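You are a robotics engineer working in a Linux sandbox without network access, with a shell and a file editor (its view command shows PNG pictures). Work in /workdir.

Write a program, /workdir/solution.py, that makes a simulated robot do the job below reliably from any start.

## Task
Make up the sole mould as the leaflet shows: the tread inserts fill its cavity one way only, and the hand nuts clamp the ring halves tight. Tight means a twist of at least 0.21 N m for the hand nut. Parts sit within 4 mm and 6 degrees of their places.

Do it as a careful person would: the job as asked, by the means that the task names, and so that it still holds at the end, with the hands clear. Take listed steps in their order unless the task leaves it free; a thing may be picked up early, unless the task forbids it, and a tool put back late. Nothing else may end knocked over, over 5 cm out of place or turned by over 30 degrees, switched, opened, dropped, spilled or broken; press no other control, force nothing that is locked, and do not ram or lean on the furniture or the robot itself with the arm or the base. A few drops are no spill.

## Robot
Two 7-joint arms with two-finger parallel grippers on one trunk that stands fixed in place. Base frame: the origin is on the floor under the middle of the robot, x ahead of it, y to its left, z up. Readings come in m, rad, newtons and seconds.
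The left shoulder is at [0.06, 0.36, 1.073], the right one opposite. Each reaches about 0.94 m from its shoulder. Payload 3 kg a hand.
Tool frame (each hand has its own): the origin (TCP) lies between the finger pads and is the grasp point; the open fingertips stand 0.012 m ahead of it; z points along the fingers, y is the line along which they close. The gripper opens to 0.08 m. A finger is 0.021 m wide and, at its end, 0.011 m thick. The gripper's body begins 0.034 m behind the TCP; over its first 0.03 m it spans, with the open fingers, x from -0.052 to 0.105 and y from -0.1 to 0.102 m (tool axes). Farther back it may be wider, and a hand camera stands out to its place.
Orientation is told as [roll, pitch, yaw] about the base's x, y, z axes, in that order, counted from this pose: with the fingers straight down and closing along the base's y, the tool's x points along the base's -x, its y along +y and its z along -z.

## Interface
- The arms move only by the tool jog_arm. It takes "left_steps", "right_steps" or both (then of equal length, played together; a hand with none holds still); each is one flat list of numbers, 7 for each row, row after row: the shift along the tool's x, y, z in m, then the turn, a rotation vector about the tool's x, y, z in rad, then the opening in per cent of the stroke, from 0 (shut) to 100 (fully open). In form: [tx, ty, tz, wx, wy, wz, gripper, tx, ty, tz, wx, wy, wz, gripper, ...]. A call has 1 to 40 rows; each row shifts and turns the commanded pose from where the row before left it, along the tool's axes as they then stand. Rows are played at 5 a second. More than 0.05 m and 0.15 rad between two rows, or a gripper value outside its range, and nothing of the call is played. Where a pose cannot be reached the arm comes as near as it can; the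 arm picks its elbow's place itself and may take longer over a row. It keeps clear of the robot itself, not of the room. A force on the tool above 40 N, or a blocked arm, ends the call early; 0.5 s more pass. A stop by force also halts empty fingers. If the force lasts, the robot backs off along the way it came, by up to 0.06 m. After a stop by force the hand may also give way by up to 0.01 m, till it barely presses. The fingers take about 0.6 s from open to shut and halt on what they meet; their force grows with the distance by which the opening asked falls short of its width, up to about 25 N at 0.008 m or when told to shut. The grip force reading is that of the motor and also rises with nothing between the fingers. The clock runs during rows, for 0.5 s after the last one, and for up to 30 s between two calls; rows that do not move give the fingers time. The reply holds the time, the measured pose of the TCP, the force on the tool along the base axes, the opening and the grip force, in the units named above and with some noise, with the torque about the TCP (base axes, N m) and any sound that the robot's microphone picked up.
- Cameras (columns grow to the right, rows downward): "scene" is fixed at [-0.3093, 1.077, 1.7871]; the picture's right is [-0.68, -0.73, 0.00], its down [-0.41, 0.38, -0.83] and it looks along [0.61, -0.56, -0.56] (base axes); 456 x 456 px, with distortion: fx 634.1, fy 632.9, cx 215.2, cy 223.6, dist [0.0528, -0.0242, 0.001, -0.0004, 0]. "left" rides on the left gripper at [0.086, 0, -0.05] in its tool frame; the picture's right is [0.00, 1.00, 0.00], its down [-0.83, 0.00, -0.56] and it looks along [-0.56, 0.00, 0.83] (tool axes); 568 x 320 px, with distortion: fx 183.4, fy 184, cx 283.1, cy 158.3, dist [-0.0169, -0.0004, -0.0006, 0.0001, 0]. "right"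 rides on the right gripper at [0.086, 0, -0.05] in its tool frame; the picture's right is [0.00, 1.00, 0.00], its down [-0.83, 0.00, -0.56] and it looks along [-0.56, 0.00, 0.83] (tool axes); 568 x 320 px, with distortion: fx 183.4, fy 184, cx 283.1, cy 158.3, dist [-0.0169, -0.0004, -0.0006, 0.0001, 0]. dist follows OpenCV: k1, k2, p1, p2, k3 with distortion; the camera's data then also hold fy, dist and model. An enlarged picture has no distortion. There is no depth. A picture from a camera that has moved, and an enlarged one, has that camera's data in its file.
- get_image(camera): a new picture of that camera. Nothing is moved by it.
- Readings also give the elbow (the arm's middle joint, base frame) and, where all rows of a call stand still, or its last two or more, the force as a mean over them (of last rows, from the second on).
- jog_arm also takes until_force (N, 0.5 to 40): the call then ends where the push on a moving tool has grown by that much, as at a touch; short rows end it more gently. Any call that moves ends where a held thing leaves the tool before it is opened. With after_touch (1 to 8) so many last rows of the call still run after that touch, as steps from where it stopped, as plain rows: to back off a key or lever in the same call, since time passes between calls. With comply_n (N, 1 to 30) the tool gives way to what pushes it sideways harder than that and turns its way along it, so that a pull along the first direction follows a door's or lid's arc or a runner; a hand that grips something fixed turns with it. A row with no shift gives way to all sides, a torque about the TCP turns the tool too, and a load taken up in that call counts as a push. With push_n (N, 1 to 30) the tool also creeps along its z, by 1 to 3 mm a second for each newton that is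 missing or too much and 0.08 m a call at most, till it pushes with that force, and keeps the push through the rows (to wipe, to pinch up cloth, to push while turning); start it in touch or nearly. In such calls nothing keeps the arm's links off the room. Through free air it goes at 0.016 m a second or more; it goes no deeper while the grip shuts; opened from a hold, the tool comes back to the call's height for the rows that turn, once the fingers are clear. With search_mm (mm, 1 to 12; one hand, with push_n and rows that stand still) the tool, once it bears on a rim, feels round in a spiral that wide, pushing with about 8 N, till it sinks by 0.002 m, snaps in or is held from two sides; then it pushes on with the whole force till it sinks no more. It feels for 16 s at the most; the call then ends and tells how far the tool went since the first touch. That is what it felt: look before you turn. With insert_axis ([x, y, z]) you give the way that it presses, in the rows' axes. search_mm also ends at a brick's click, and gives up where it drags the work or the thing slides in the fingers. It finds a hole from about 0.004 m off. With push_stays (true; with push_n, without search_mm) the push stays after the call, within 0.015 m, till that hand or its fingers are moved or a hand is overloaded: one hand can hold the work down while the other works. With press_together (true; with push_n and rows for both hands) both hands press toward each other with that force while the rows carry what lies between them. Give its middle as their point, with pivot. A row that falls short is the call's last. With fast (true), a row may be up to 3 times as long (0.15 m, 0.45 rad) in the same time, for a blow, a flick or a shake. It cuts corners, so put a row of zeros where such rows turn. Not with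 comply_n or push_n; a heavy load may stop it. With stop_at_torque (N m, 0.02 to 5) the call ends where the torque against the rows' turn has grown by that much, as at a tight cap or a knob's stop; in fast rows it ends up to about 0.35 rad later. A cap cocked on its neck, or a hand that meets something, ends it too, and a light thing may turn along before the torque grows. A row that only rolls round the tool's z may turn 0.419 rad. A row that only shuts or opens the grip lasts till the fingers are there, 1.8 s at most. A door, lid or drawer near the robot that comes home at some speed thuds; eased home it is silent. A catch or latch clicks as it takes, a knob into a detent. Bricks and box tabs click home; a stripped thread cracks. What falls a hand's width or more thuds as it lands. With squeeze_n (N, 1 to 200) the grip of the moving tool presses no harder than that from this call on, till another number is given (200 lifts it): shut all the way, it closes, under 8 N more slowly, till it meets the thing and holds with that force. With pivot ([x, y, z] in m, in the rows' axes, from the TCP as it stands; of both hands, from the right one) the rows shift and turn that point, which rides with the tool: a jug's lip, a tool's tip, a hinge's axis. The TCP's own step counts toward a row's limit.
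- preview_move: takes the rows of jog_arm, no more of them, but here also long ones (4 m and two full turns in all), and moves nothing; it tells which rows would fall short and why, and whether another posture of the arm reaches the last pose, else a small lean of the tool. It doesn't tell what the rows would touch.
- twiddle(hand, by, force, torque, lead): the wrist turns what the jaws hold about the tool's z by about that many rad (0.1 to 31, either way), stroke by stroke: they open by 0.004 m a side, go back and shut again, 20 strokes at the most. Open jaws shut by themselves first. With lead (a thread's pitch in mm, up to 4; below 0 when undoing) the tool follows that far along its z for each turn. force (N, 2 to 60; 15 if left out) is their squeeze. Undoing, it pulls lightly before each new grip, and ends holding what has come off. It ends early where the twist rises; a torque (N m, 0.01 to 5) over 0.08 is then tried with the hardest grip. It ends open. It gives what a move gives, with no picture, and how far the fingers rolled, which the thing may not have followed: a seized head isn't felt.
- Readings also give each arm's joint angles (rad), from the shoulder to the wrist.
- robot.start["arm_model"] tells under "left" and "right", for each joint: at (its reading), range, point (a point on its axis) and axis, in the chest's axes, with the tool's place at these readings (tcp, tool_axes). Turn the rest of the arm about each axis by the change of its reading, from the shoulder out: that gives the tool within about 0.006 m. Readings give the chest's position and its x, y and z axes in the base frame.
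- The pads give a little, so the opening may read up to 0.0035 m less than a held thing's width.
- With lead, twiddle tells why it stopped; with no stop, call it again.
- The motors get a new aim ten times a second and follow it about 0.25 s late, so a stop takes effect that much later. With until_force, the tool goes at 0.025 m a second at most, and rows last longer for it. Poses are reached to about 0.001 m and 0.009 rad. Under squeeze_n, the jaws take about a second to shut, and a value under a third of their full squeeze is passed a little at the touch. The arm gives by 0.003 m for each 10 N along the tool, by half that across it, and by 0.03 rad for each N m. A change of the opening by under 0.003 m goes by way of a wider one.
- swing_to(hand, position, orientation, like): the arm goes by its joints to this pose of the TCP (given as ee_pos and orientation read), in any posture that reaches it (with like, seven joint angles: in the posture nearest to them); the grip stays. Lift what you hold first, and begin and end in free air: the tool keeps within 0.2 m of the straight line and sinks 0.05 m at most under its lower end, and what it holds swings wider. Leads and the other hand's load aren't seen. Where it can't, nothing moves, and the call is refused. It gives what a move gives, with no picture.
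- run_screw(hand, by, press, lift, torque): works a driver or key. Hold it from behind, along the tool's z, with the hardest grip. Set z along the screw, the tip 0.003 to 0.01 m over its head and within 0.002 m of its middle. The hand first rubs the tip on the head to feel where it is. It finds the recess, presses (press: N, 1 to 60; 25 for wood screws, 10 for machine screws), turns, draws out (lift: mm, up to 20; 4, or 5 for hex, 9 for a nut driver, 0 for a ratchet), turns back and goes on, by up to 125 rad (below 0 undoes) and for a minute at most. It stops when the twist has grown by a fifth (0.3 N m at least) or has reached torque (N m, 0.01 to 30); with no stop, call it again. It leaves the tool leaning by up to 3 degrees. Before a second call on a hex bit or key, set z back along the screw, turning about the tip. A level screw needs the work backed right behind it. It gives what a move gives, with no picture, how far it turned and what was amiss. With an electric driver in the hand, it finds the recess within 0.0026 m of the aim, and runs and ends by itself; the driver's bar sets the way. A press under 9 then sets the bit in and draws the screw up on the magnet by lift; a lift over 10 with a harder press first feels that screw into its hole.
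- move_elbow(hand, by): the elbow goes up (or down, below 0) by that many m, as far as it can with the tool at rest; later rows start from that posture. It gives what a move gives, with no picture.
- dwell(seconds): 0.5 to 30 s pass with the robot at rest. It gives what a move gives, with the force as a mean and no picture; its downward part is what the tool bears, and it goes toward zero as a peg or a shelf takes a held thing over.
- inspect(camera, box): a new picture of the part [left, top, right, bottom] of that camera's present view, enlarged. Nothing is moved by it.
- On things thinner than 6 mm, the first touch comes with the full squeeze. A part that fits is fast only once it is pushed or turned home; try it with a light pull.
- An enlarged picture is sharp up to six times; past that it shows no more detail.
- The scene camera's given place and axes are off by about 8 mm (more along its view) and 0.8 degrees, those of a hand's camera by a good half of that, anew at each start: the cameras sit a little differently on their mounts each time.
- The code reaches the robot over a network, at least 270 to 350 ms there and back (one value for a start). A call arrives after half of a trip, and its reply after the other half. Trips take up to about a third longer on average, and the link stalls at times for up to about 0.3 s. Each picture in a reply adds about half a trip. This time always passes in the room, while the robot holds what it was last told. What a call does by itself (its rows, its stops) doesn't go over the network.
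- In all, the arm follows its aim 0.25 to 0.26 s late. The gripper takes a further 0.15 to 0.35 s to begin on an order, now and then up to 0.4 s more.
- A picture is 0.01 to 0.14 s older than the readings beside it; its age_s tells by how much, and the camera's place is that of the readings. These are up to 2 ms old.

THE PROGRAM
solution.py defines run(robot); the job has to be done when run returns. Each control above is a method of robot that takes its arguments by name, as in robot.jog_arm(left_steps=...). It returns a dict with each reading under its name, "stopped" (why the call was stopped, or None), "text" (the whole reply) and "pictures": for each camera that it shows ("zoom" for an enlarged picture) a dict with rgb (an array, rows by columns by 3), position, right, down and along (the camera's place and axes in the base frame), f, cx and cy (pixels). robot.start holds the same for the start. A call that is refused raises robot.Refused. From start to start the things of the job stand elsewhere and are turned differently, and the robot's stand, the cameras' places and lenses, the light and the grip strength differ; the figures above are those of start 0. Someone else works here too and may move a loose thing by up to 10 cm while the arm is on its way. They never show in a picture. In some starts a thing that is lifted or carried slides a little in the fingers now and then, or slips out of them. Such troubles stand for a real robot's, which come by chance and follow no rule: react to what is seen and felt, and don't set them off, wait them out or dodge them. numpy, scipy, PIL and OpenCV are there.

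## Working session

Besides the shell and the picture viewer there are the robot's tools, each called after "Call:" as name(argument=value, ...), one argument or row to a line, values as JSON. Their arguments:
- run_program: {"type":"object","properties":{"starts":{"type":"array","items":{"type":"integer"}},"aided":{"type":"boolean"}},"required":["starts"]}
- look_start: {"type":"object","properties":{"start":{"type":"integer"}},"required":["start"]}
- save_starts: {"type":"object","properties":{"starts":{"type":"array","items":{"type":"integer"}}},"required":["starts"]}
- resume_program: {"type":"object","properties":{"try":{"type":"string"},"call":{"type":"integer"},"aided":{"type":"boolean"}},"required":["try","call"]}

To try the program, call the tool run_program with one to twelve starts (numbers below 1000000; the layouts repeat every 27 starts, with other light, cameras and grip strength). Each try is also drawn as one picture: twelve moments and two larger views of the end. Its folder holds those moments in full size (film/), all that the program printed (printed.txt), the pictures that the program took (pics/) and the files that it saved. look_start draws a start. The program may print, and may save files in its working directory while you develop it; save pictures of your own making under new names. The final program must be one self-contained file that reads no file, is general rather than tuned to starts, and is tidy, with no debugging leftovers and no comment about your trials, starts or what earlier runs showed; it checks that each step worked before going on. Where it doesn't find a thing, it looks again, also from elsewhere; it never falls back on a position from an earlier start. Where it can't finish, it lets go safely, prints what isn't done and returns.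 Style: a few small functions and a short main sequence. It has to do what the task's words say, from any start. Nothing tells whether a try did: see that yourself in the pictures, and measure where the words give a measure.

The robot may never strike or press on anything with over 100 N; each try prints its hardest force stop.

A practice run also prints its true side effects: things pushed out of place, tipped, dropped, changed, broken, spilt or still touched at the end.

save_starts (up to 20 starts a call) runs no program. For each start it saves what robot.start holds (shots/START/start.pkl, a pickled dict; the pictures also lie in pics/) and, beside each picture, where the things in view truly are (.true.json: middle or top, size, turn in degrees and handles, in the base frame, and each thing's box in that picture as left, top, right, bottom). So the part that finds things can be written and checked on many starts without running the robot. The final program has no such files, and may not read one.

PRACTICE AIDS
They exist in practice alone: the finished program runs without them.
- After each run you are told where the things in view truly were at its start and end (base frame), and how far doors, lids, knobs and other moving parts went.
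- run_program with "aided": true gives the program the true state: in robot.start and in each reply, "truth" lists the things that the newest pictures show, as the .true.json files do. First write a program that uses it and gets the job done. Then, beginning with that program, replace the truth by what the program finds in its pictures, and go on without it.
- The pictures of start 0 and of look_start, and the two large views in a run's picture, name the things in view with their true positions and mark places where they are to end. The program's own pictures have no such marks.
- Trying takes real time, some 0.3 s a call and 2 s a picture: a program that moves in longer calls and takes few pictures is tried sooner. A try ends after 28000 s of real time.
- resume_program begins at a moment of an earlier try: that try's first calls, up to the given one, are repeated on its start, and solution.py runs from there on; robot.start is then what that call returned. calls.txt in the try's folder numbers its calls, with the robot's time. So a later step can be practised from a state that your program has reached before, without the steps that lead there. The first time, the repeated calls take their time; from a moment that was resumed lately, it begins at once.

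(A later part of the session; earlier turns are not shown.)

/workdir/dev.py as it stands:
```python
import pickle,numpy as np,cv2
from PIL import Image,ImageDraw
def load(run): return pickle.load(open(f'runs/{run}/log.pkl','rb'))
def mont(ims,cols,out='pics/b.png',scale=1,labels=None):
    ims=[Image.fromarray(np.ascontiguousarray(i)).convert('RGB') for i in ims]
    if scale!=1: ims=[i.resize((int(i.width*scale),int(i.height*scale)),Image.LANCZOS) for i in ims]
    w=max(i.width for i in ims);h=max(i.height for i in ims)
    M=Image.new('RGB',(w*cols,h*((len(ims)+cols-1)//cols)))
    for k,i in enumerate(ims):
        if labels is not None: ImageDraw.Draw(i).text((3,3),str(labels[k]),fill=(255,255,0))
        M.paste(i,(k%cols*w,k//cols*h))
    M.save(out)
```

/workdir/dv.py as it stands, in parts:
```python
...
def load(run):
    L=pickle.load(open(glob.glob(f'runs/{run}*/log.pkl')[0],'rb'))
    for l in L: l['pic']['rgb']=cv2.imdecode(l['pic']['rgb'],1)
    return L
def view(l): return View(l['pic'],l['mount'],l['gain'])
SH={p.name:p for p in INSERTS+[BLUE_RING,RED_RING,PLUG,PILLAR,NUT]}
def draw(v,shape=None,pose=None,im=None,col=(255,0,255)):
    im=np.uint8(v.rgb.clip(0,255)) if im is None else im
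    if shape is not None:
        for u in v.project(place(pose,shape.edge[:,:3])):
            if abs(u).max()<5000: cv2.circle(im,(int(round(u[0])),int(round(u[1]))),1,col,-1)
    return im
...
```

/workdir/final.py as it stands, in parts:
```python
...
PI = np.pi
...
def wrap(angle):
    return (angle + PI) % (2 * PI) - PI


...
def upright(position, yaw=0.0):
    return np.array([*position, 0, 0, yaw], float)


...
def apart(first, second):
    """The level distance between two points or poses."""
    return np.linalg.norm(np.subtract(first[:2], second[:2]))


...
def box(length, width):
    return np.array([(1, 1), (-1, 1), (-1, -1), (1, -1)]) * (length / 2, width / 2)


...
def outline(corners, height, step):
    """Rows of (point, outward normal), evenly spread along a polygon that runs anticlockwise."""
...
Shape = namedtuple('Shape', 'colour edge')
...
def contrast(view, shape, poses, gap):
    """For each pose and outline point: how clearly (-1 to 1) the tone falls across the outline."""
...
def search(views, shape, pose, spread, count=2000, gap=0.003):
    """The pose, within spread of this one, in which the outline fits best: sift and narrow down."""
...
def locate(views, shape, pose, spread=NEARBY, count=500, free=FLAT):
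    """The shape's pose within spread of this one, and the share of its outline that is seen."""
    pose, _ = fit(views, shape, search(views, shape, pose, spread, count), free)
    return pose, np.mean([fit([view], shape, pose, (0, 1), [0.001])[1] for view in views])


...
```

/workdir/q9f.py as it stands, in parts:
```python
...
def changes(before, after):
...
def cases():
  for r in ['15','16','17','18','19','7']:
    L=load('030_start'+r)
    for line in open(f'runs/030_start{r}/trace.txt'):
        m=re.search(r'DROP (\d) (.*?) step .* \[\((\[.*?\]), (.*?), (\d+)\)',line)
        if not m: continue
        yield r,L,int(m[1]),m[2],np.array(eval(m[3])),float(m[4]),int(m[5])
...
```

```bash
cd /workdir && cat src/f_handling.py; cat tail.py
```

```text
# ---------------------------------------------------------------- handling

TRIES = 8
HOVER = 0.055
LEANS = np.arange(0, 0.65, 0.1)
TIGHT = 0.3                                         # N m, with a margin over the 0.21 asked for
PITCH = 1.25                                        # of the studs' thread, in mm


def grip_on(part, yaw, lean):
    """The hand's pose in the part's frame. A leaning hand stands back and a little higher."""
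    back = 0.01 * np.sin(lean)
    return np.r_[back * np.cos(yaw), back * np.sin(yaw), part.height + 0.4 * back, 0, lean, yaw]


def askew(part, grip):
    """How far the closing fingers will turn an insert to make it square with them."""
    return wrap((grip[5] - part.yaws[0]) * part.sides) / part.sides if part in INSERTS else 0


def hindrance(arm, part, pose, grip):
    """How far a grip on a part in this pose is out of reach or runs a finger into something."""
    hand = compose(pose, grip)
    tips = place(hand, np.c_[box(0.026, part.width + 0.044), np.full(4, -0.0135)])
    overlap = np.minimum(inside_mould(arm, tips), MOULD_TOP - 0.008 - tips[:, 2])
    failed = sum(apart(hand, other) < 0.012 and abs(np.sin(hand[5] - other[5])) < 0.35
                 for other in arm.blocked)
    return arm.shortfall(hand) + max(overlap.max(), 0) + 0.005 * failed


def direct_grip(arm, part, pose, seat):
    """The plainest grip that serves both here and at the seat, and how far it falls short."""
    def cost(grip):
        return hindrance(arm, part, pose, grip) + arm.shortfall(compose(seat, grip))
    stances = [(lean, 0) for lean in (LEANS[:2] if part in INSERTS else LEANS)]
    if part in RINGS:
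        stances += [(lean, way * off) for lean in (0.6, 0.7) for off in (0.15, 0.3, 0.4)
                    for way in (1, -1)]
    best = min((grip_on(part, yaw + off, lean) for lean, off in stances for yaw in part.yaws),
               key=cost)
    return best, cost(best)


def any_grip(arm, part, pose):
    """The handiest grip that gets an insert from where it lies."""
    def cost(grip):
        return 100 * hindrance(arm, part, pose, grip) + grip[4] + 3 * abs(askew(part, grip))
    return min((grip_on(part, yaw, lean) for lean in LEANS for yaw in np.arange(24) * PI / 12),
               key=cost)


def approach(arm, part, pose, grip):
    """Hover over a part and make sure that it is still there. Tell its pose as seen from there."""
    if arm.wound_up():
        arm.park()
    arm.opening, arm.grip = part.width + 0.014 + 0.02 * abs(askew(part, grip)), grip
    if not arm.travel(compose(pose, raised(grip, HOVER))):
        raise Trouble('it is out of reach')
    if part is PILLAR:
        return pose
    view = arm.look(pose, radius(part))
    seen, share = locate([view], part, pose) if part.seat else (pose, coloured(view, part, pose))
    if share < 0.4:
        raise Trouble('it is no longer where it was seen')
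    return seen if pose[2] == BENCH else pose


def pick(arm, part, pose, grip):
    """Grip a part and lift it. Tell the pose from which the hand took it."""
    pose = approach(arm, part, pose, grip)
    hand = compose(pose, grip)
    arm.go(compose(pose, raised(grip, 0.026)))
    if arm.feel(-0.026 * turn(pose)[:, 2], 2):
        arm.go(raised(arm.pose, MM))
    if arm.pose[2] > hand[2] + 0.008:
        arm.blocked.append(hand)
        raise Trouble('the fingers came down on something')
    before = arm.pose[:3]
    arm.set_fingers(0)
    if not -0.003 < arm.width - part.width < 0.003 + 0.015 * abs(askew(part, grip)):
        raise Trouble('the fingers did not close on it')
    off, closing = (before + arm.pose[:3]) / 2 - hand[:3], turn(hand)[:, 1]
    hand[:3] += off - closing * (off @ closing)
    if arm.width < part.width + MM:
        pose = compose(pose, upright((0, 0, 0), askew(part, grip)))
    arm.holding, arm.grip = True, compose(inverse(pose), hand)
    arm.go(raised(arm.pose, 0.02), 0.005)
    return pose


def check_grip(arm, part):
    """See how a ring half really lies in the fingers."""
    view = arm.look(arm.pose, 0.2)
    pose, share = locate([view], part, compose(arm.pose, inverse(arm.grip)),
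                         (0.006, 0.006, 0.006, 0.2, 0.04, 0.2), 6000, range(6))
    if share > 0.5:
        arm.grip = compose(inverse(pose), arm.pose)


def lower(arm, part, seat):
    """Lower the held part into a seat, feeling for the way in. Tell whether it went in."""
    if not arm.travel(raised(compose(seat, arm.grip), part.depth + 0.025)):
        return False
    if part in RINGS:
        check_grip(arm, part)
    hand = compose(seat, arm.grip)
    arm.line_up(raised(hand, part.depth + 0.006))
    arm.feel(-UP * (part.depth + 0.01), 5)
    for options in (dict(comply_n=1), dict(search_mm=3)):
        if arm.pose[2] > hand[2] + 0.0028:
            arm.press(14, **options)
    return arm.pose[2] < hand[2] + 0.005 and apart(arm.pose, hand) < 0.012


def slide(arm, goal):
    """Slide the held insert over the cavity's floor to a pose, as far as there is room."""
    line = [arm.pose[:2]]
    arm.go(raised(arm.pose, MM))
    line.append(arm.pose[:2])
    arm.feel(np.r_[compose(goal, arm.grip)[:2] - np.mean(line, axis=0), 0], 4)


def let_go(arm):
    """Open the fingers a little and lift them clear."""
    arm.set_fingers(max(arm.opening, arm.width + 0.006))
    arm.go(raised(arm.pose, HOVER))


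def set_down(arm):
    """Lower what the hand may hold until it rests on something, and let go."""
    if arm.holding:
        arm.feel(UP * (BENCH + 0.012 - arm.pose[2]), 3)
    let_go(arm)


def set_aside(arm, part, pose, seat):
    """Move an insert to a free spot, and turn it so that one grip takes it on to its seat."""
    def cost(goal):
        hand = arm.unwound(compose(goal, arm.grip))
        short = arm.shortfall(hand) + direct_grip(arm, part, goal, seat)[1]
        return 100 * short + abs(hand[5] - arm.pose[5])
    spot = free_spot(arm)
    pick(arm, part, pose, any_grip(arm, part, pose))
    goal = min((upright(spot, yaw) for yaw in np.arange(24) * PI / 12), key=cost)
    arm.travel(raised(compose(goal, arm.grip), 0.015))
    set_down(arm)
    return goal


def twist(arm, way=1, squeeze=15):
    """Run the nut between the fingers down, or off. Tell whether it came tight."""
    for _ in range(6):
        stop = arm.read(arm.robot.twiddle(hand=arm.side, by=31 * way, lead=PITCH * way,
                                          force=squeeze, torque=TIGHT if way > 0 else 3 * TIGHT))
        if stop:
            break
    arm.opening, arm.holding = arm.width, False
    return 'rose to the torque' in stop


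def reach_nut(arm, stud):
    """Feel for a nut on the stud and put the fingers round it. Tell how high its top is, if any."""
    arm.opening = 0.014
    arm.travel(raised(compose(stud, grip_on(NUT, PI, 0)), 0.025))
    arm.feel(-UP * 0.035, 3)
    top = arm.pose[2] - 0.012
    if top > stud[2] + 0.004:
        arm.go(raised(arm.pose, 0.005))
        arm.set_fingers(NUT.width + 0.014)
        arm.feel(UP * (top + MM - arm.pose[2]), 3)
        return top


def fastened(arm, stud):
    """Whether a nut is down on the stud and tight. One that stays high is run off and on again."""
    for attempt in range(4):
        top = reach_nut(arm, stud)
        if top is None:
            return False
        down = top < stud[2] + 0.016
        if attempt and not down:
            twist(arm, -1, 60)
        tight = twist(arm, 1, 60 if down else 15)
        let_go(arm)
        if down and tight:
            return True
    raise Unfinished('a hand nut would not go down and come tight')


def bring(arm, part, pose, seat):
    """Take a part from its pose to its seat."""
    pose = pick(arm, part, pose, direct_grip(arm, part, pose, seat)[0])
    if not lower(arm, part, compose(seat, upright(part.free)) if part in INSERTS else seat):
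        if lower(arm, part, pose):
            let_go(arm)
        raise Trouble('it did not go in')
    if part in INSERTS:
        slide(arm, compose(seat, upright(-0.2 * part.free)))
    if part is NUT:
        twist(arm)
    let_go(arm)


def way_back(arm, source):
    """Poses on the way that the hand has come, where a part may have left it."""
    way = np.r_[source[:2] - arm.pose[:2], 0, 0, 0, 0]
    length = np.linalg.norm(way) + 1e-6
    last = upright((*arm.pose[:2], 0.763), arm.pose[5] - arm.grip[5])
    return [last + way * back / length for back in (0, 0.06, 0.12) if back < length + 0.03]


def put(arm, part, seat, zone):
    """Put a part in its seat and check it. After any trouble, look for it anew and try again."""
    trail = []
    for _ in range(TRIES):
        pose = find(arm, part, zone, trail)
        if pose is not None:
            try:
                if part in INSERTS and direct_grip(arm, part, pose, seat)[1] > 0:
                    pose = set_aside(arm, part, pose, seat)
                bring(arm, part, pose, seat)
            except Trouble as trouble:
                print(f'{part.name}: {trouble}')
                set_down(arm)
            trail = way_back(arm, pose)
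        if fastened(arm, seat) if part is NUT else sits(arm, part, seat):
            return
    raise Unfinished(f'the {part.name} ' + ('was not found' if pose is None else 'did not go in'))


def plug_seat(arm):
    """The hole in the waist insert, as it lies now."""
    seat = on_mould(arm, WAIST.seat)
    arm.aim(seat, 0.17)
    pose, share = locate([arm.look(seat)], WAIST, seat)
    if share < 0.4:
        raise Unfinished('the waist insert is not in its seat')
    return compose(pose, upright(np.multiply(PLUG_HOLE, MM)))


def withdraw(arm):
    """Put down what the hand may still hold and take the hand clear."""
    try:
        if arm.holding:
            set_down(arm)
        arm.park()
    except (Trouble, arm.robot.Refused) as reason:
        print(f'The {arm.side} hand could not be taken clear: {reason}')


def run(robot):
    left, right = Arm(robot, 'left'), Arm(robot, 'right')
    steps = [(left, part, part.seat, LEFT) for part in INSERTS] + [(right, PLUG, None, RIGHT)]
    steps += [(right, PILLAR, foot, RIGHT) for foot in PILLAR_HOLES]
    steps += [(left, BLUE_RING, BLUE_RING.seat, FAR_LEFT),
              (right, RED_RING, RED_RING.seat, FAR_RIGHT)]
    steps += [(right, NUT, stud, RIGHT) for stud in STUDS]
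    try:
        for arm, other in ((right, left), (left, right)):
            other.park()
            find_mould(arm)
        while steps:
            arm, part, seat, zone = steps[0]
            (right if arm is left else left).park()
            put(arm, part, on_mould(arm, seat) if seat else plug_seat(arm), zone)
            del steps[0]
    except (Unfinished, Trouble, robot.Refused) as reason:
        print(f'Stopped: {reason}. Not done:', ', '.join(step[1].name for step in steps))
    withdraw(left)
    withdraw(right)


# ================================================================ development logging
import pickle as _pk, time as _time, traceback as _tb, os as _os
np.set_printoptions(precision=1, suppress=True, linewidth=220)
_JOINTS = []
_LOG, _CTX, _T = [], ['start'], dict(t=0, n=0, truth=[])
_KEY={(0.044,0.059):'heel tip insert',(0.044,0.06):'heel insert',(0.058,0.072):'waist insert',(0.042,0.041):'near ball insert',(0.035,0.043):'far ball insert',(0.036,0.044):'near tread insert',(0.044,0.04):'far tread insert',(0.045,0.041):'near toe insert',(0.04,0.033):'far toe insert',(0.29,0.087):'blue ring half',(0.29,0.076):'red ring half',(0.014,0.014):'size plug'}
def _say(*a):
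    with open('trace.txt', 'a') as f: print('%4d %5.0f' % (_T['n'], _T['t']), *a, file=f)
class _Proxy:
    def __init__(s, r): s._r = r; s.start = r.start; s.Refused = r.Refused
    def __getattr__(s, name):
        f = getattr(s._r, name)
        def call(**k):
            r = f(**k); _T['n'] += 1; _T['t'] = r.get('time_s', _T['t']); _T['last'] = r if 'left_joint angles' in r else _T.get('last')
            if name == 'swing_to': _say('   SWING', np.round(r[k['hand'] + '_joint angles'], 2).tolist())
            if 'left_joint angles' in r: _JOINTS.append((_T['n'], r['left_joint angles'], r['right_joint angles'], r['left_ee_pos'], r['right_ee_pos'], r['left_contact_force'], r['right_contact_force'], r['left_gripper_width'], r['right_gripper_width'], r['left_ft_torque'], r['right_ft_torque']))
            if r.get('truth'): _T['truth'] = r['truth']
            for l in r['text'].split('\n'):
                if name not in ('get_image', 'inspect') and l.strip() and not l.startswith(('left_', 'right_', 'time_s', 'chest', 'stops so far', 'strokes')) and 'joints allow' not in l and 'as much as was asked' not in l: _say('   !!', l[:170])
            if name in ('get_image', 'inspect'):
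                pic = dict(list(r['pictures'].values())[0]); pic['rgb'] = cv2.imencode('.png', pic['rgb'])[1]
                _LOG.append(dict(n=_T['n'], tag=' > '.join(_CTX[1:]), side=k['camera'], pic=pic, truth=r.get('truth')))
            return r
        return call
def _f(p): return 'None' if p is None else '(%.1f %.1f %.1f | %.1f %.1f %.1f)' % (*(p[:3] * 1e3), *np.degrees(p[3:]))
def _trace(name, show=None):
    f = globals()[name]
    def g(*a, **k):
        part = next((x for x in a if isinstance(x, Part)), None)
        _CTX.append(name + (':' + part.name if part else ''))
        try:
            r = f(*a, **k)
            if show: _say('  ' * len(_CTX) + _CTX[-1], show(r, *a))
            return r
        except Trouble as e:
            if not getattr(e, 'said', 0): e.said = 1; _T['slip'] = 'slipped' in str(e); _say('  ' * len(_CTX) + _CTX[-1], 'TROUBLE', e, _f(a[0].pose), 'w %.1f' % (a[0].width * 1e3))
            raise
        finally: _CTX.pop()
    globals()[name] = g
def _truth(part):
    return [(t['centre'], t['yaw'], t['tilt']) for t in _T['truth'] if _KEY.get(tuple(t['size'][:2]), t['name']) == part.name]
_locate = locate
def locate(views, shape, pose, *a, **k):
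    r = _locate(views, shape, pose, *a, **k)
    _LOG[-1].setdefault('fits', []).append((getattr(shape, 'name', shape.colour), pose.copy(), r[0].copy(), r[1]))
    if not _CTX[-1].startswith(('examine_plate', 'look_near')): _say('  ' * len(_CTX) + '  locate', getattr(shape, 'name', ''), _f(np.r_[r[0][:3] - pose[:3], wrap(r[0][3:] - pose[3:])]), 'q %.2f' % r[1])
    return r
_look = Arm.look
def look(s, *a, **k):
    v = _look(s, *a, **k); _LOG[-1].update(pose=s.pose.copy(), mount=s.mount.copy(), mould=s.mould, gain=balance(s.whole['rgb']), width=s.width); return v
Arm.look = look
for _n in ('feel', 'press'):
    def _mk(n):
        f = getattr(Arm, n)
        def g(s, *a, **k):
            r = f(s, *a, **k)
            if _CTX[-1].startswith('lower'): _say('  ' * len(_CTX) + '  ' + n, k, (s.pose[:3] - _T['hand'][:3]) * 1e3, 'F', np.array(_T['last'][s.side + '_contact_force']))
            return r
        return g
    setattr(Arm, _n, _mk(_n))
_lower = lower
def lower(arm, part, seat): _T['hand'] = compose(seat, arm.grip); return _lower(arm, part, seat)
_cg = check_grip
def check_grip(arm, part):
    old = arm.grip; seat = compose(_T['hand'], inverse(old)); _cg(arm, part); _T['hand'] = compose(seat, arm.grip)
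_set_down = set_down
def set_down(arm):
    _set_down(arm)
    if _CTX[-1].startswith('put') and _T.get('slip'):
        _T['slip'] = None; _CTX.append('slip'); p = np.r_[arm.pose[:2], 0.76]
        stereo(arm, p, 0.08); arm.aim(p, 0.25); arm.look()
        _say('   SLIP', [(t['name'], t['centre'], t['yaw'], t['tilt']) for t in _T['truth'] if t['tilt'] or apart(t['centre'], p) < 0.07]); _CTX.pop()
_trace('find_mould', lambda r, arm: _f(arm.mould) + ' mount ' + str(arm.mount * 1e3))
_trace('find', lambda r, arm, part, *a: _f(r) + ' ' + str(_truth(part) if part is not PILLAR else ''))
_trace('examine_plate', lambda r, *a: ' '.join('%.2f' % x[3] for x in _LOG[-1].get('fits', [])))
_trace('examine_peg'); _trace('free_spot', lambda r, *a: r * 1e3)
_trace('pick', lambda r, arm, part, pose, grip: 'grip ' + _f(arm.grip) + ' short %.1f w %.1f askew %.2f' % ((arm.grip[2] - grip[2]) * 1e3, arm.width * 1e3, askew(part, grip)))
_col = coloured
def coloured(*a):
    r = _col(*a)
    if _CTX[-1].startswith('pick'): _say('      coloured %.2f' % r)
    return r
_trace('lower'); _trace('set_aside', lambda r, *a: _f(r))
_trace('sits', lambda r, arm, part, seat: str(r) + ' ' + str(_truth(part) if part is not PILLAR else ''))
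_trace('twist', lambda r, arm, *a: str(r) + _f(arm.pose)); _trace('reach_nut', lambda r, arm, *a: str(r) + _f(arm.pose)); _trace('fastened', lambda r, *a: r); _trace('check_grip'); _trace('slide', lambda r, arm, goal: (arm.pose[:3] - compose(goal, arm.grip)[:3]) * 1e3); _trace('look_near', lambda r, arm, part, *a: _f(r) + ' ' + str(_truth(part))); _trace('plug_seat', lambda r, arm: _f(r)); _trace('bring'); _trace('put', lambda *a: 'DONE')
_put = put
_find = find
def find(arm, part, zone, last):
    r = _find(arm, part, zone, last); _T['lost'] = _T.get('lost', 0) + 1 if r is None else 0
    if _T['lost'] >= 2: _T['lost'] = 0; raise Unfinished('lost twice ' + part.name)
    return r
def put(*a):
    try: _put(*a)
    except Unfinished as e: _say('   SKIPPED', e); print('SKIPPED', e)
_run = run
def run(robot):
    try: _run(_Proxy(robot))
    except BaseException: _say(_tb.format_exc()); raise
    finally: _pk.dump(_LOG, open('log.pkl', 'wb')); _pk.dump(_JOINTS, open('joints.pkl', 'wb'))
```

```bash
cd /workdir && cat q9f.py; echo ------; cat q8.py; echo ------; cat dv.py; echo -----; cat x4.py; echo ----; cat x5.py; ls runs; ls
```

```text
from dv import *
import re
TONES['slate']=TONES['black']; TONES['black']=(-0.5,-0.2,-0.5)
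K,TH=3,0.15
def changes(before, after):
    old, new = before.rgb, after.rgb
    size = new.shape[1::-1]
    old = cv2.warpPerspective(old, after.lens @ after.axes.T @ before.axes @ np.linalg.inv(before.lens), size, borderMode=cv2.BORDER_REPLICATE)
    (dx, dy), _ = cv2.phaseCorrelate(old[..., 1].copy(), new[..., 1].copy(), cv2.createHanningWindow(size, cv2.CV_32F))
    old = cv2.warpAffine(old, np.float32([[1, 0, dx], [0, 1, dy]]), size, borderMode=cv2.BORDER_REPLICATE)
    old *= np.median((new + 1) / (old + 1))
    ceiling = 0.9 * min(old.max(), new.max())
    old, new = (np.log(np.minimum(rgb, ceiling) + 30) for rgb in (old, new))
    slack = np.ones((K, K))
    change = np.maximum(new - cv2.dilate(old, slack), cv2.erode(old, slack) - new).max(2)
    change = np.pad(change[6:-6, 6:-6], 6)
    mask = cv2.morphologyEx(np.uint8(change > TH), cv2.MORPH_CLOSE, np.ones((7, 7)))
    count, labels = cv2.connectedComponents(mask)
    patches = [after.ground(np.argwhere(labels == i)[:, ::-1], 0.765) for i in range(1, count)]
    return [p for p in patches if len(p) > 15], change
def cases():
  for r in ['15','16','17','18','19','7']:
    L=load('030_start'+r)
    for line in open(f'runs/030_start{r}/trace.txt'):
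        m=re.search(r'DROP (\d) (.*?) step .* \[\((\[.*?\]), (.*?), (\d+)\)',line)
        if not m: continue
        yield r,L,int(m[1]),m[2],np.array(eval(m[3])),float(m[4]),int(m[5])
if __name__=='__main__':
    K=int(sys.argv[1]); TH=float(sys.argv[2])
    for r,L,k,name,c,yaw,tl in cases():
        A=[view(l) for l in L if l['tag']=='before%d'%k][1::2];B=[view(l) for l in L if l['tag']=='after%d'%k][1::2]
        P=sorted([p for a,b in zip(A,B) for p in changes(a,b)[0]],key=len,reverse=True)
        print(r,k,name[:6],tl,' '.join('%d:%.0f'%(len(p),apart(p.mean(0),c)*1e3) for p in P[:8]))
------
from dv import *
import re
TONES['slate']=TONES['black']; TONES['black']=(-0.5,-0.2,-0.5)
def rod(colour,*rims): return Shape(colour,np.vstack([outline(r,0,1.5) for r in rims]))
LY={'guide pillar':rod('silver',box(35,4.5),box(37.5,10)[::-1]),'size plug':rod('blue',box(21.6,13.6))}
def fitq(views,shape,pose,spread,count):
    p=search(views,shape,pose,spread,count)
    return p,np.mean([contrast(v,shape,p[None],0.001).mean() for v in views])
rng=np.random.default_rng(1)
for r in ['15','16','17','18','19','7']:
    L=load('030_start'+r)
    for line in open(f'runs/030_start{r}/trace.txt'):
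        m=re.search(r'DROP (\d) (.*?) step .* \[\((\[.*?\]), (.*?), (\d+)\)',line)
        if not m: continue
        k,name,c,yaw,tl=int(m[1]),m[2],np.array(eval(m[3])),float(m[4]),int(m[5])
        V=[view(l) for l in L if l['tag']=='close%d'%k][:int(sys.argv[1])]
        part=SH[name]; g=np.r_[c[:2]+rng.uniform(-.008,.008,2),0.767]; t=time.time()
        Lh=part.edge[0,2]
        pu,qu=max((fitq(V,part,upright(g*(1,1,0)+(0,0,0.757)),(0.015,0.015,0.02,0,0,0),8000) for _ in range(2)),key=lambda x:x[1])
        pl,ql=max((fitq(V,LY[name],upright(g),(0.015,0.015,0.025,0,0.4,PI/2),12000) for _ in range(2)),key=lambda x:x[1])
        print(r,k,name[:6],'tilt',tl,'| up %.2f'%qu,(pu[:3]+(0,0,Lh/2)-c)*1e3,'| lying %.2f'%ql,(pl[:3]-c)*1e3,'pitch %.0f'%np.degrees(pl[4]),'yaw err %.0f'%np.degrees(wrap(2*(pl[5]-np.radians(yaw)))/2),'%.1fs'%(time.time()-t),flush=True)
------
import sys,time,glob,pickle
exec(open('final.py').read())
from dev import mont
np.set_printoptions(precision=2,suppress=True,linewidth=200)
def load(run):
    L=pickle.load(open(glob.glob(f'runs/{run}*/log.pkl')[0],'rb'))
    for l in L: l['pic']['rgb']=cv2.imdecode(l['pic']['rgb'],1)
    return L
def view(l): return View(l['pic'],l['mount'],l['gain'])
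SH={p.name:p for p in INSERTS+[BLUE_RING,RED_RING,PLUG,PILLAR,NUT]}
def draw(v,shape=None,pose=None,im=None,col=(255,0,255)):
    im=np.uint8(v.rgb.clip(0,255)) if im is None else im
    if shape is not None:
        for u in v.project(place(pose,shape.edge[:,:3])):
            if abs(u).max()<5000: cv2.circle(im,(int(round(u[0])),int(round(u[1]))),1,col,-1)
    return im
def show(L,cols=3,scale=1):
    ims=[]
    for l in L:
        v=view(l); im=draw(v)
        for n,p0,p,q in l.get('fits',[])[:1]:
            if n in SH: draw(v,SH[n],p,im)
        ims.append(im)
    mont(ims,cols,scale=scale,labels=['%d %s %s'%(l['n'],l['tag'][-70:],' '.join('%.2f'%f[3] for f in l.get('fits',[]))) for l in L])
KEY={(0.044,0.059):0,(0.044,0.06):1,(0.058,0.072):2,(0.042,0.041):8,(0.035,0.043):7,(0.036,0.044):6,(0.044,0.04):5,(0.045,0.041):4,(0.04,0.033):3,(0.29,0.087):9,(0.29,0.076):10,(0.014,0.014):11}
CEN=[(-99,1.4),(-62.7,.3),(-17.5,-1.4),(101.2,23.6),(99.7,-9.2),(63.1,23.8),(63.5,-14.4),(25.6,20.4),(25.4,-18),(0,-32),(0,37.7)]
PARTS=INSERTS+[BLUE_RING,RED_RING,PLUG]
def true_pose(l,i):
    for t in l['truth'] or []:
        if KEY.get(tuple(t['size'][:2]))==i:
            p=upright([*t['centre'][:2],t['centre'][2]-t['size'][2]/2],np.radians(t['yaw']))
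            if abs(p[2]-0.74)<0.002: p[2]=0.74
            if i<11: p[:3]=place(p,np.r_[np.subtract(PARTS[i].seat[:2],CEN[i]),0]*MM)
            return p
if __name__=='__main__':
    L=load(sys.argv[1]); a,b=int(sys.argv[2]),int(sys.argv[3]); pat=sys.argv[4] if len(sys.argv)>4 else ''
    import re
    S=[l for l in L if a<=l['n']<=b and re.search(pat,l['tag'])][:24]; show(S,3 if len(S)<=12 else 4,1 if len(S)<=12 else 0.8)
-----

def overview(arm, tag):
    _CTX.append(tag); arm.opening = 0.08
    for y in (-0.25, 0.0):
        p = np.array([0.72, y, BENCH]); arm.aim(p, 0.28, 0.35); arm.look(); arm.look(np.array([0.70, y, 0.76]), 0.12)
    _CTX.pop()
def _run(robot):
    left, right = Arm(robot, 'left'), Arm(robot, 'right')
    rng = np.random.default_rng(int(abs(robot.start['right_ee_pos'][0] * 1e4 + robot.start['pictures']['right']['f'] * 1e3)))
    left.park(); find_mould(right); right.park(); find_mould(left)
    for part in INSERTS: put(left, part, on_mould(left, part.seat), LEFT)
    left.park(); _say('INSERTS DONE')
    arm = right
    jobs = [(PLUG, plug_seat(right))] + [(PILLAR, on_mould(arm, f)) for f in PILLAR_HOLES] + [(NUT, on_mould(arm, s)) for s in STUDS[:1]]
    for k, (part, seat) in enumerate(jobs):
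      try:
        overview(arm, 'before%d' % k)
        old = {tuple(t['centre']) for t in _T['truth']}
        pose = find(arm, part, RIGHT, [])
        pick(arm, part, pose, direct_grip(arm, part, pose, seat)[0])
        arm.go(raised(arm.pose, CLEAR - arm.pose[2]))
        goal = compose(seat, arm.grip); goal[2] = CLEAR
        step = rng.choice([0.025, 0.01]); f = rng.uniform(0, 1)
        path = arm.line_to(goal, step); n = int(f * len(path)); path = path[max(0, n - 25):n + int(0.08 / step)]
        if n > 25: arm.go(path[0]); n = 25
        axes = tool_axes(path); back = np.swapaxes(axes[:-1], 1, 2)
        rows = np.c_[(back @ np.diff(path[:, :3], axis=0)[..., None])[..., 0], Rotation.from_matrix(back @ axes[1:]).as_rotvec(), np.zeros(len(path) - 1)]
        rows[min(max(n - 2, 0), len(rows) - 1):, 6] = (part.width + 0.004) / 0.0008
        arm.read(robot.jog_arm(right_steps=rows.ravel().tolist())); arm.holding = False
        arm.set_fingers(0.08); robot.dwell(seconds=2)
        overview(arm, 'after%d' % k)
        new = [t for t in _T['truth'] if not any(np.linalg.norm(np.subtract(t['centre'], o)) < 0.003 for o in old) and t['name'] == part.name]
        _say('DROP', k, part.name, 'step', step, 'at', path[min(n, len(path) - 1)][:3] * 1e3, [(t['centre'], t['yaw'], t['tilt']) for t in new])
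        if new and new[0]['centre'][2] > 0.7:
            c = np.array(new[0]['centre']); _CTX.append('close%d' % k); stereo(arm, c, 0.04); arm.aim(c, 0.14); arm.look(c, 0.03); _CTX.pop()
      except Exception: _say(_tb.format_exc())
    right.park()
----

_IDX={(0.044,0.059):0,(0.044,0.06):1,(0.058,0.072):2,(0.042,0.041):8,(0.035,0.043):7,(0.036,0.044):6,(0.044,0.04):5,(0.045,0.041):4,(0.04,0.033):3}
_CEN=[(-99,1.4),(-62.7,.3),(-17.5,-1.4),(101.2,23.6),(99.7,-9.2),(63.1,23.8),(63.5,-14.4),(25.6,20.4),(25.4,-18)]
def survey(arm):
    arm.opening = 0.08; arm.aim(np.array([0.72, 0.17, BENCH]), 0.3, 0.35); arm.look(); _LOG.pop()
    out = {}
    for t in _T['truth']:
        i = _IDX.get(tuple(t['size'][:2]))
        if i is not None:
            p = upright([*t['centre'][:2], t['centre'][2] - 0.0105], np.radians(t['yaw']))
            p[:3] = place(p, np.r_[np.subtract(INSERTS[i].seat[:2], _CEN[i]), 0] * MM)
            out[i] = p, t['tilt'], t['centre']
    return out
def rows_of(path):
    axes = tool_axes(path); back = np.swapaxes(axes[:-1], 1, 2)
    return np.c_[(back @ np.diff(path[:, :3], axis=0)[..., None])[..., 0], Rotation.from_matrix(back @ axes[1:]).as_rotvec(), np.zeros(len(path) - 1)]
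def _run(robot):
    global approach
    left, right = Arm(robot, 'left'), Arm(robot, 'right')
    rng = np.random.default_rng(int(abs(robot.start['right_ee_pos'][0] * 1e4 + robot.start['pictures']['right']['f'] * 1e3)))
    left.park(); find_mould(right); left.mould = right.mould
    arm = right; carries = 0
    try:
      for part, seat, n in [(PILLAR, on_mould(arm, PILLAR_HOLES[1]), 8), (PLUG, on_mould(arm, WAIST.seat), 8), (NUT, on_mould(arm, STUDS[1]), 8), (PILLAR, on_mould(arm, PILLAR_HOLES[0]), 6)]:
        trail = []
        for k in range(n):
            pose = find(arm, part, RIGHT, []) if not trail else examine_peg(arm, part, trail[0])
            if pose is None: trail = []; continue
            try:
                grip = direct_grip(arm, part, pose, seat)[0]
                pose = pick(arm, part, pose, grip); carries += 1
                arm.travel(raised(compose(seat, arm.grip), part.depth + 0.025)); arm.line_up(raised(compose(seat, arm.grip), part.depth + 0.012))
                lower(arm, part, pose); let_go(arm); trail = [pose]
            except Trouble as e:
                set_down(arm); _CTX.append('slip'); p = np.r_[arm.pose[:2], 0.76]; arm.opening = 0.08; arm.aim(p, 0.25); arm.look(); _CTX.pop()
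                _say('PEGSLIP', part.name, e, [(t['centre'], t['tilt']) for t in _T['truth'] if t['name'] == part.name]); trail = []
    except Exception: _say(_tb.format_exc())
    _say('PEG CARRIES', carries)
    right.park(); arm = left
    def approach(arm, part, pose, grip):
        if arm.wound_up(): arm.park()
        arm.opening, arm.grip = part.width + 0.016, grip
        if not arm.travel(compose(pose, raised(grip, 0.04))): raise Trouble('out of reach')
        return pose
    state = survey(arm); bad = set()
    while _T['t'] < 2100:
        ok = [i for i in state if state[i][1] < 4 and i not in bad and state[i][0][0] < 0.87 and state[i][0][2] > 0.7]
        if not ok: break
        i = rng.choice(ok); part = INSERTS[i]; pose = state[i][0]; seat = on_mould(arm, part.seat)
        try:
            if pose[1] < 0.17:
                pick(arm, part, pose, any_grip(arm, part, pose))
                spot = max((np.array([rng.uniform(0.62, 0.82), rng.uniform(0.24, 0.46), BENCH]) for _ in range(40)), key=lambda s: min(apart(s, v[0]) for v in state.values()))
                arm.travel(np.r_[spot[:2], BENCH + 0.035, 0, 0, arm.pose[5]]); set_down(arm); state = survey(arm); continue
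            pick(arm, part, pose, any_grip(arm, part, pose))
            h = rng.choice([0.845, 0.812]); arm.go(raised(arm.pose, h - arm.pose[2]))
            way = np.array([0.69, 0.08, h, 0, 0, arm.pose[5] + rng.uniform(-0.8, 0.8)])
            if arm.shortfall(way): way[5] = arm.pose[5]
            path = arm.line_to(way, 0.025); y = rng.uniform(0.12, 0.22) if rng.random() < 0.6 else rng.uniform(0.2, max(0.21, pose[1]))
            n = np.abs(path[:, 1] - y).argmin(); rows = rows_of(path)[:40]
            rows[min(max(n - 1, 0), len(rows) - 1):, 6] = (part.width + 0.005) / 0.0008
            arm.read(robot.jog_arm(left_steps=rows.ravel().tolist())); arm.holding = False
            state = survey(arm)
            _say('DROP', 'h', h, 'y %.3f' % path[n, 1], part.name, state.get(i, (0, 0, 0))[1:])
        except Trouble as e:
            if 'slipped' not in str(e): bad.add(i)
            set_down(arm); state = survey(arm)
            if 'slipped' in str(e): _say('NATURAL', part.name, state.get(i, (0, 0, 0))[1:])
        except Exception: _say(_tb.format_exc()); break
    left.park()
002_start1
003_start1
004_start1
005_start1
006_start1
007_start1
008_start1
009_start1
010_start1
011_start1
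012_start1
013_start1
014_start1
015_start1
016_start1
017_start0
017_start2
017_start3
017_start4
018_start0
018_start3
018_start4
018_start5
018_start6
019_start0
020_start0
020_start3
020_start4
020_start5
021_start1
022_start1
023_start1
023_start3
024_start1
024_start2
024_start4
024_start5
024_start6
025_start1
026_start1
027_start10
027_start11
027_start12
027_start13
027_start14
027_start2
027_start3
027_start7
027_start8
027_start9
028_start11
028_start2
029_start2
030_start15
030_start16
030_start17
030_start18
030_start19
030_start7
031_start12
031_start13
031_start17
031_start3
031_start8
031_start9
032_start12
032_start15
032_start3
032_start7
032_start9
base.py
build.sh
cal1.npy
dev.py
dv.py
e1.py
ed.py
final.py
geo.py
kin.py
layout.pkl
lint.py
m1.py
m1b.py
m2.py
mg.npy
mont.py
o2.txt
o3.txt
old
p1.py
p2.py
p3.py
p4.py
p5.py
p6.py
p7.py
p8.py
pics
proto_base.py
q1.py
q10.py
q2.py
q3.py
q4.py
q5.py
q6.py
q7.py
q8.py
q9.py
q9f.py
runlog.txt
runs
shapes.pkl
shots
solution.py
src
st.py
start0
t1.py
t10.py
t11.py
t12.py
t13.py
t14.py
t15.py
t16.py
t17.py
t18.py
t19.py
t2.py
t20.py
t21.py
t22.py
t23.py
t24.py
t25.py
t26.py
t27.py
t3.py
t4.py
t5.py
t6.py
t7.py
t8.py
t9.py
tail.py
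truth.py
x1.py
x2.py
x3.py
x4.py
x5.py
```

```bash
cd /workdir && cp -r src old/src_031 && cat > r1.py <<'EOF'
from q9f import *
import q9f
q9f.TH=0.2
def rod(colour,*rims): return Shape(colour,np.vstack([outline(r,0,1.5) for r in rims]))
LY={'guide pillar':rod('silver',box(35,4.5),box(37.5,10)[::-1]),'size plug':rod('blue',box(21.6,13.6)),'hand nut':rod('black',box(13,29.4))}
def sc(views,shape,p): return np.mean([contrast(v,shape,p[None],0.001).mean() for v in views])
for r,L,k,name,c,yaw,tl in cases():
    A=[view(l) for l in L if l['tag']=='before%d'%k][1::2];B=[view(l) for l in L if l['tag']=='after%d'%k][1::2]
    V=[view(l) for l in L if l['tag']=='close%d'%k][:2]
    if not V: print(r,k,'no close'); continue
    P=sorted([(p,a,b) for a,b in zip(A,B) for p in changes(a,b)[0]],key=lambda x:len(x[0]),reverse=True)[:4]
    p,a,b=min(P,key=lambda x:apart(x[0].mean(0),c)); g=p.mean(0); part=SH[name]; t=time.time()
    W=V+[b]
    pu=search(W,part,upright(g*(1,1,0)+(0,0,0.757)),(0.022,0.022,0.02,0,0,0),20000)
    pl=search(W,LY[name],upright(g),(0.02,0.02,0.022,0,0,PI/2),30000)
    pf,sh=locate(V,part,pu,(0.002,0.002,0.004,0,0,0),500,range(3))
    Lh=part.edge[0,2]
    print(r,k,name[:6],'tilt %3d'%tl,'| up %.2f gain %.2f sh %.2f'%(sc(V,part,pu),sc([b],part,pu)-sc([a],part,pu),sh),((pf[:3]+(0,0,Lh/2)-c)*1e3).round(0),'| ly %.2f gain %.2f'%(sc(V,LY[name],pl),sc([b],LY[name],pl)-sc([a],LY[name],pl)),((pl[:3]-c)*1e3).round(0),'yaw %.0f'%np.degrees(wrap(2*(pl[5]-np.radians(yaw)))/2),'z %.0f'%(c[2]*1e3),'%.1fs'%(time.time()-t),flush=True)
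EOF
python3 r1.py
```

```text
15 0 size p tilt  90 | up 0.81 gain 0.76 sh 0.20 [ -6.  -1. -15.] | ly 0.84 gain 0.55 [-1. -1. -3.] yaw 90 z 777 5.2s
15 1 guide  tilt  90 | up 0.74 gain 0.76 sh 0.00 [ -1.  -6. -15.] | ly 0.68 gain 0.67 [ 0. -2. -1.] yaw -90 z 775 10.1s
15 2 guide  tilt   0 | up 1.00 gain 0.90 sh 0.98 [-1. -1. -3.] | ly 0.20 gain 0.24 [  4. -14.  14.] yaw 19 z 775 8.5s
15 3 guide  tilt   0 | up 1.00 gain 0.85 sh 0.92 [ 0. -0. -2.] | ly 0.24 gain 0.34 [ 18. -19.   2.] yaw 1 z 775 9.5s
15 4 guide  tilt   0 | up 1.00 gain 1.43 sh 0.99 [ 0.  0. -0.] | ly 0.29 gain 0.34 [1. 5. 1.] yaw -3 z 775 8.1s
16 0 size p tilt  90 | up 0.80 gain 1.12 sh 0.12 [  4.   1. -11.] | ly 0.82 gain 0.73 [ 0.  1. -4.] yaw 76 z 776 4.3s
16 1 guide  tilt  90 | up 0.74 gain 0.90 sh 0.34 [ 10. -13. -18.] | ly 0.56 gain 0.54 [-0. -0. -1.] yaw -90 z 775 5.8s
16 2 guide  tilt  90 | up 0.73 gain 0.87 sh 0.00 [ -1.  -4. -25.] | ly 0.60 gain 0.17 [-1. -2. -8.] yaw 89 z 775 6.2s
16 3 guide  tilt  90 | up 0.49 gain 0.53 sh 0.00 [  1.   2. -19.] | ly 0.74 gain 0.79 [ 1. -2. -9.] yaw 89 z 761 6.9s
16 4 guide  tilt  90 | up 0.56 gain 0.23 sh 0.00 [  6.   5. -15.] | ly 0.73 gain 0.80 [ 0. -1. -0.] yaw -90 z 761 6.1s
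17 0 size p tilt   0 | up 1.00 gain 1.01 sh 1.00 [-0.  1. -3.] | ly 0.51 gain 0.04 [ 21.   1. -14.] yaw 60 z 781 3.8s
17 1 guide  tilt 116 | up 0.86 gain 0.56 sh 0.19 [-12.  -4. -13.] | ly 0.46 gain 0.10 [ -9. -23. -23.] yaw 64 z 772 9.6s
17 2 guide  tilt   0 | up 0.89 gain 0.98 sh 0.50 [-0. -0. -2.] | ly 0.23 gain 0.18 [2. 5. 5.] yaw -19 z 775 7.4s
17 3 guide  tilt   0 | up 1.00 gain 0.99 sh 0.95 [ 0. -1. -3.] | ly 0.19 gain 0.00 [-20.  -7. -35.] yaw -89 z 789 6.7s
17 4 guide  tilt   0 | up 1.00 gain 0.81 sh 0.56 [-1. -1. -3.] | ly 0.29 gain 0.06 [-14.  -1. -14.] yaw -87 z 759 6.4s
18 0 size p tilt  90 | up 0.83 gain 0.25 sh 0.15 [ -2.  -4. -10.] | ly 0.72 gain 0.14 [ 17. -16.  -9.] yaw -63 z 776 3.6s
18 1 guide  tilt  90 | up 0.75 gain 0.61 sh 0.28 [  3. -15. -17.] | ly 0.63 gain 0.36 [-0. -1.  2.] yaw -89 z 775 5.5s
18 2 guide  tilt  90 | up 0.75 gain 0.80 sh 0.00 [  0.   3. -22.] | ly 0.69 gain 0.30 [-0.  1. -6.] yaw -90 z 775 6.3s
18 3 guide  tilt   0 | up 0.96 gain 0.89 sh 0.93 [ 1.  0. -2.] | ly 0.23 gain -0.00 [ 16.   0. -27.] yaw 1 z 775 6.1s
18 4 guide  tilt   0 | up 1.00 gain 0.98 sh 0.95 [ 1.  1. -2.] | ly 0.21 gain 0.28 [ -1. -13. -21.] yaw 13 z 775 6.0s
19 0 size p tilt  90 | up 0.82 gain 0.71 sh 0.16 [-1.  5. -6.] | ly 0.85 gain 0.79 [-1.  1.  1.] yaw -89 z 747 3.6s
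19 1 guide  tilt  90 | up 0.45 gain 0.82 sh 0.00 [-3. -9. 19.] | ly 0.58 gain 0.50 [-1. -1.  1.] yaw 89 z 745 6.3s
19 2 guide  tilt   0 | up 1.00 gain 0.87 sh 0.76 [ 0.  1. -0.] | ly 0.40 gain 0.06 [ 14.  -1. -20.] yaw 2 z 789 6.5s
19 3 guide  tilt   0 | up 0.99 gain 1.06 sh 0.90 [-0. -0. -1.] | ly 0.24 gain 0.24 [-2. -8.  2.] yaw -10 z 775 6.1s
19 4 guide  tilt  90 | up 0.72 gain 0.74 sh 0.00 [  1.   3. -18.] | ly 0.61 gain 0.09 [-0.  1. -4.] yaw -90 z 775 6.7s
7 1 guide  tilt  90 | up 0.84 gain -0.00 sh 0.43 [ 9. 12. 42.] | ly 0.39 gain 0.40 [-0. -1.  2.] yaw -88 z 745 12.9s
7 2 guide  tilt  90 | up 0.86 gain 0.41 sh 0.00 [  1.   0. -20.] | ly 0.74 gain 0.43 [ 1. -0. -2.] yaw 90 z 775 8.2s
7 3 guide  tilt  90 | up 0.61 gain 0.26 sh 0.00 [ 2. -2.  0.] | ly 0.41 gain 0.45 [ 0. -0. -1.] yaw -89 z 745 8.8s
7 4 guide  tilt  90 | up 0.37 gain 0.74 sh 0.12 [-9. -3.  1.] | ly 0.48 gain 0.37 [-1.  1. -1.] yaw 90 z 745 7.7s
```

```bash
cd /workdir && cat > r2.py <<'EOF'
from q9f import *
ims=[]
for r,L,k,name,c,yaw,tl in cases():
    if (r,k) in (('18',0),('17',1),('7',1),('17',0),('17',2),('15',0)):
        V=[view(l) for l in L if l['tag']=='close%d'%k]
        ims+= [draw(v)[:,100:468] for v in V[:3:2]]
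mont(ims,4,scale=1)
EOF
python3 r2.py
```

```text
(no output)
```

View /workdir/pics/b.png

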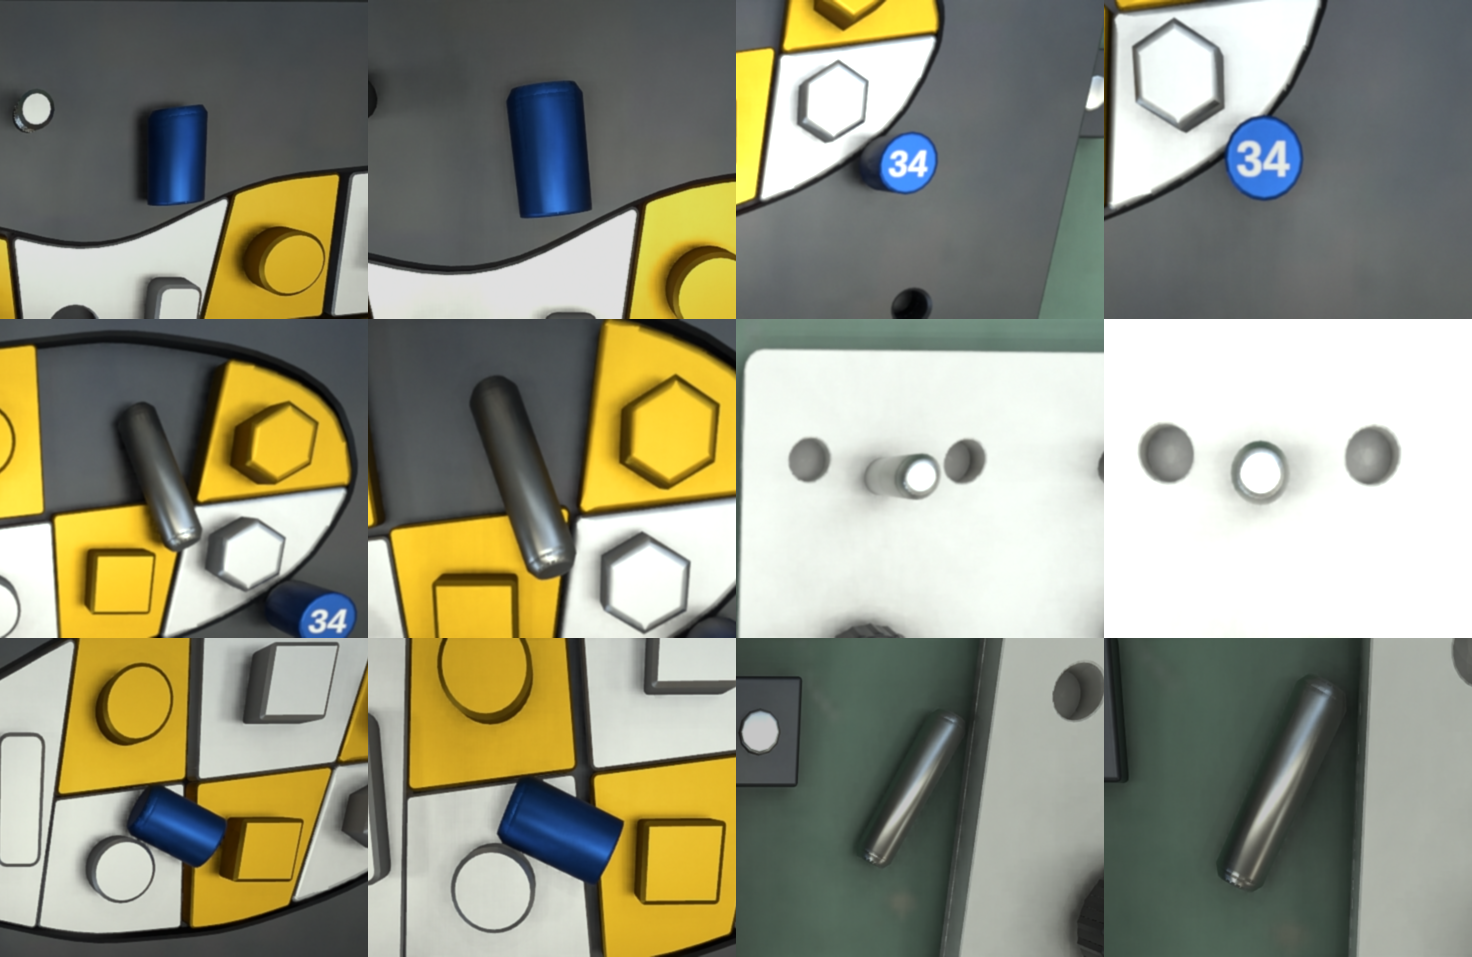

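```bash
cd /workdir && cat > r3.py <<'EOF'
from dv import *
import json
for f in sorted(glob.glob('shots/*/*/*scene*.true.json')+glob.glob('shots/*/*scene*.true.json')):
    d=json.load(open(f)); d=d if isinstance(d,list) else d.get('things',d)
    print(f.split('/')[1],[(t['yaw']) for t in d if 'plug' in t['name']],end=' ')
ims=[]
for r in ['031_start3','031_start8','031_start9','031_start12','031_start13','031_start17','027_start2','027_start10','027_start11','027_start14']:
    L=load(r); S=[l for l in L if 'examine_peg:size plug' in l['tag']]
    if S: ims.append(draw(view(S[0]))[80:240,204:364])
mont(ims,10,scale=0.9)
EOF
python3 r3.py
```

```text
0 [-89.0] 1 [-83.0] 10 [-78.0] 11 [-84.0] 12 [-98.0] 13 [-90.0] 14 [-88.0] 15 [-90.0] 16 [-83.0] 17 [-90.0] 18 [-109.0] 19 [-86.0] 2 [-92.0] 3 [-104.0] 4 [-88.0] 5 [-73.0] 6 [-100.0] 7 [-88.0] 8 [-90.0] 9 [-84.0] 
```

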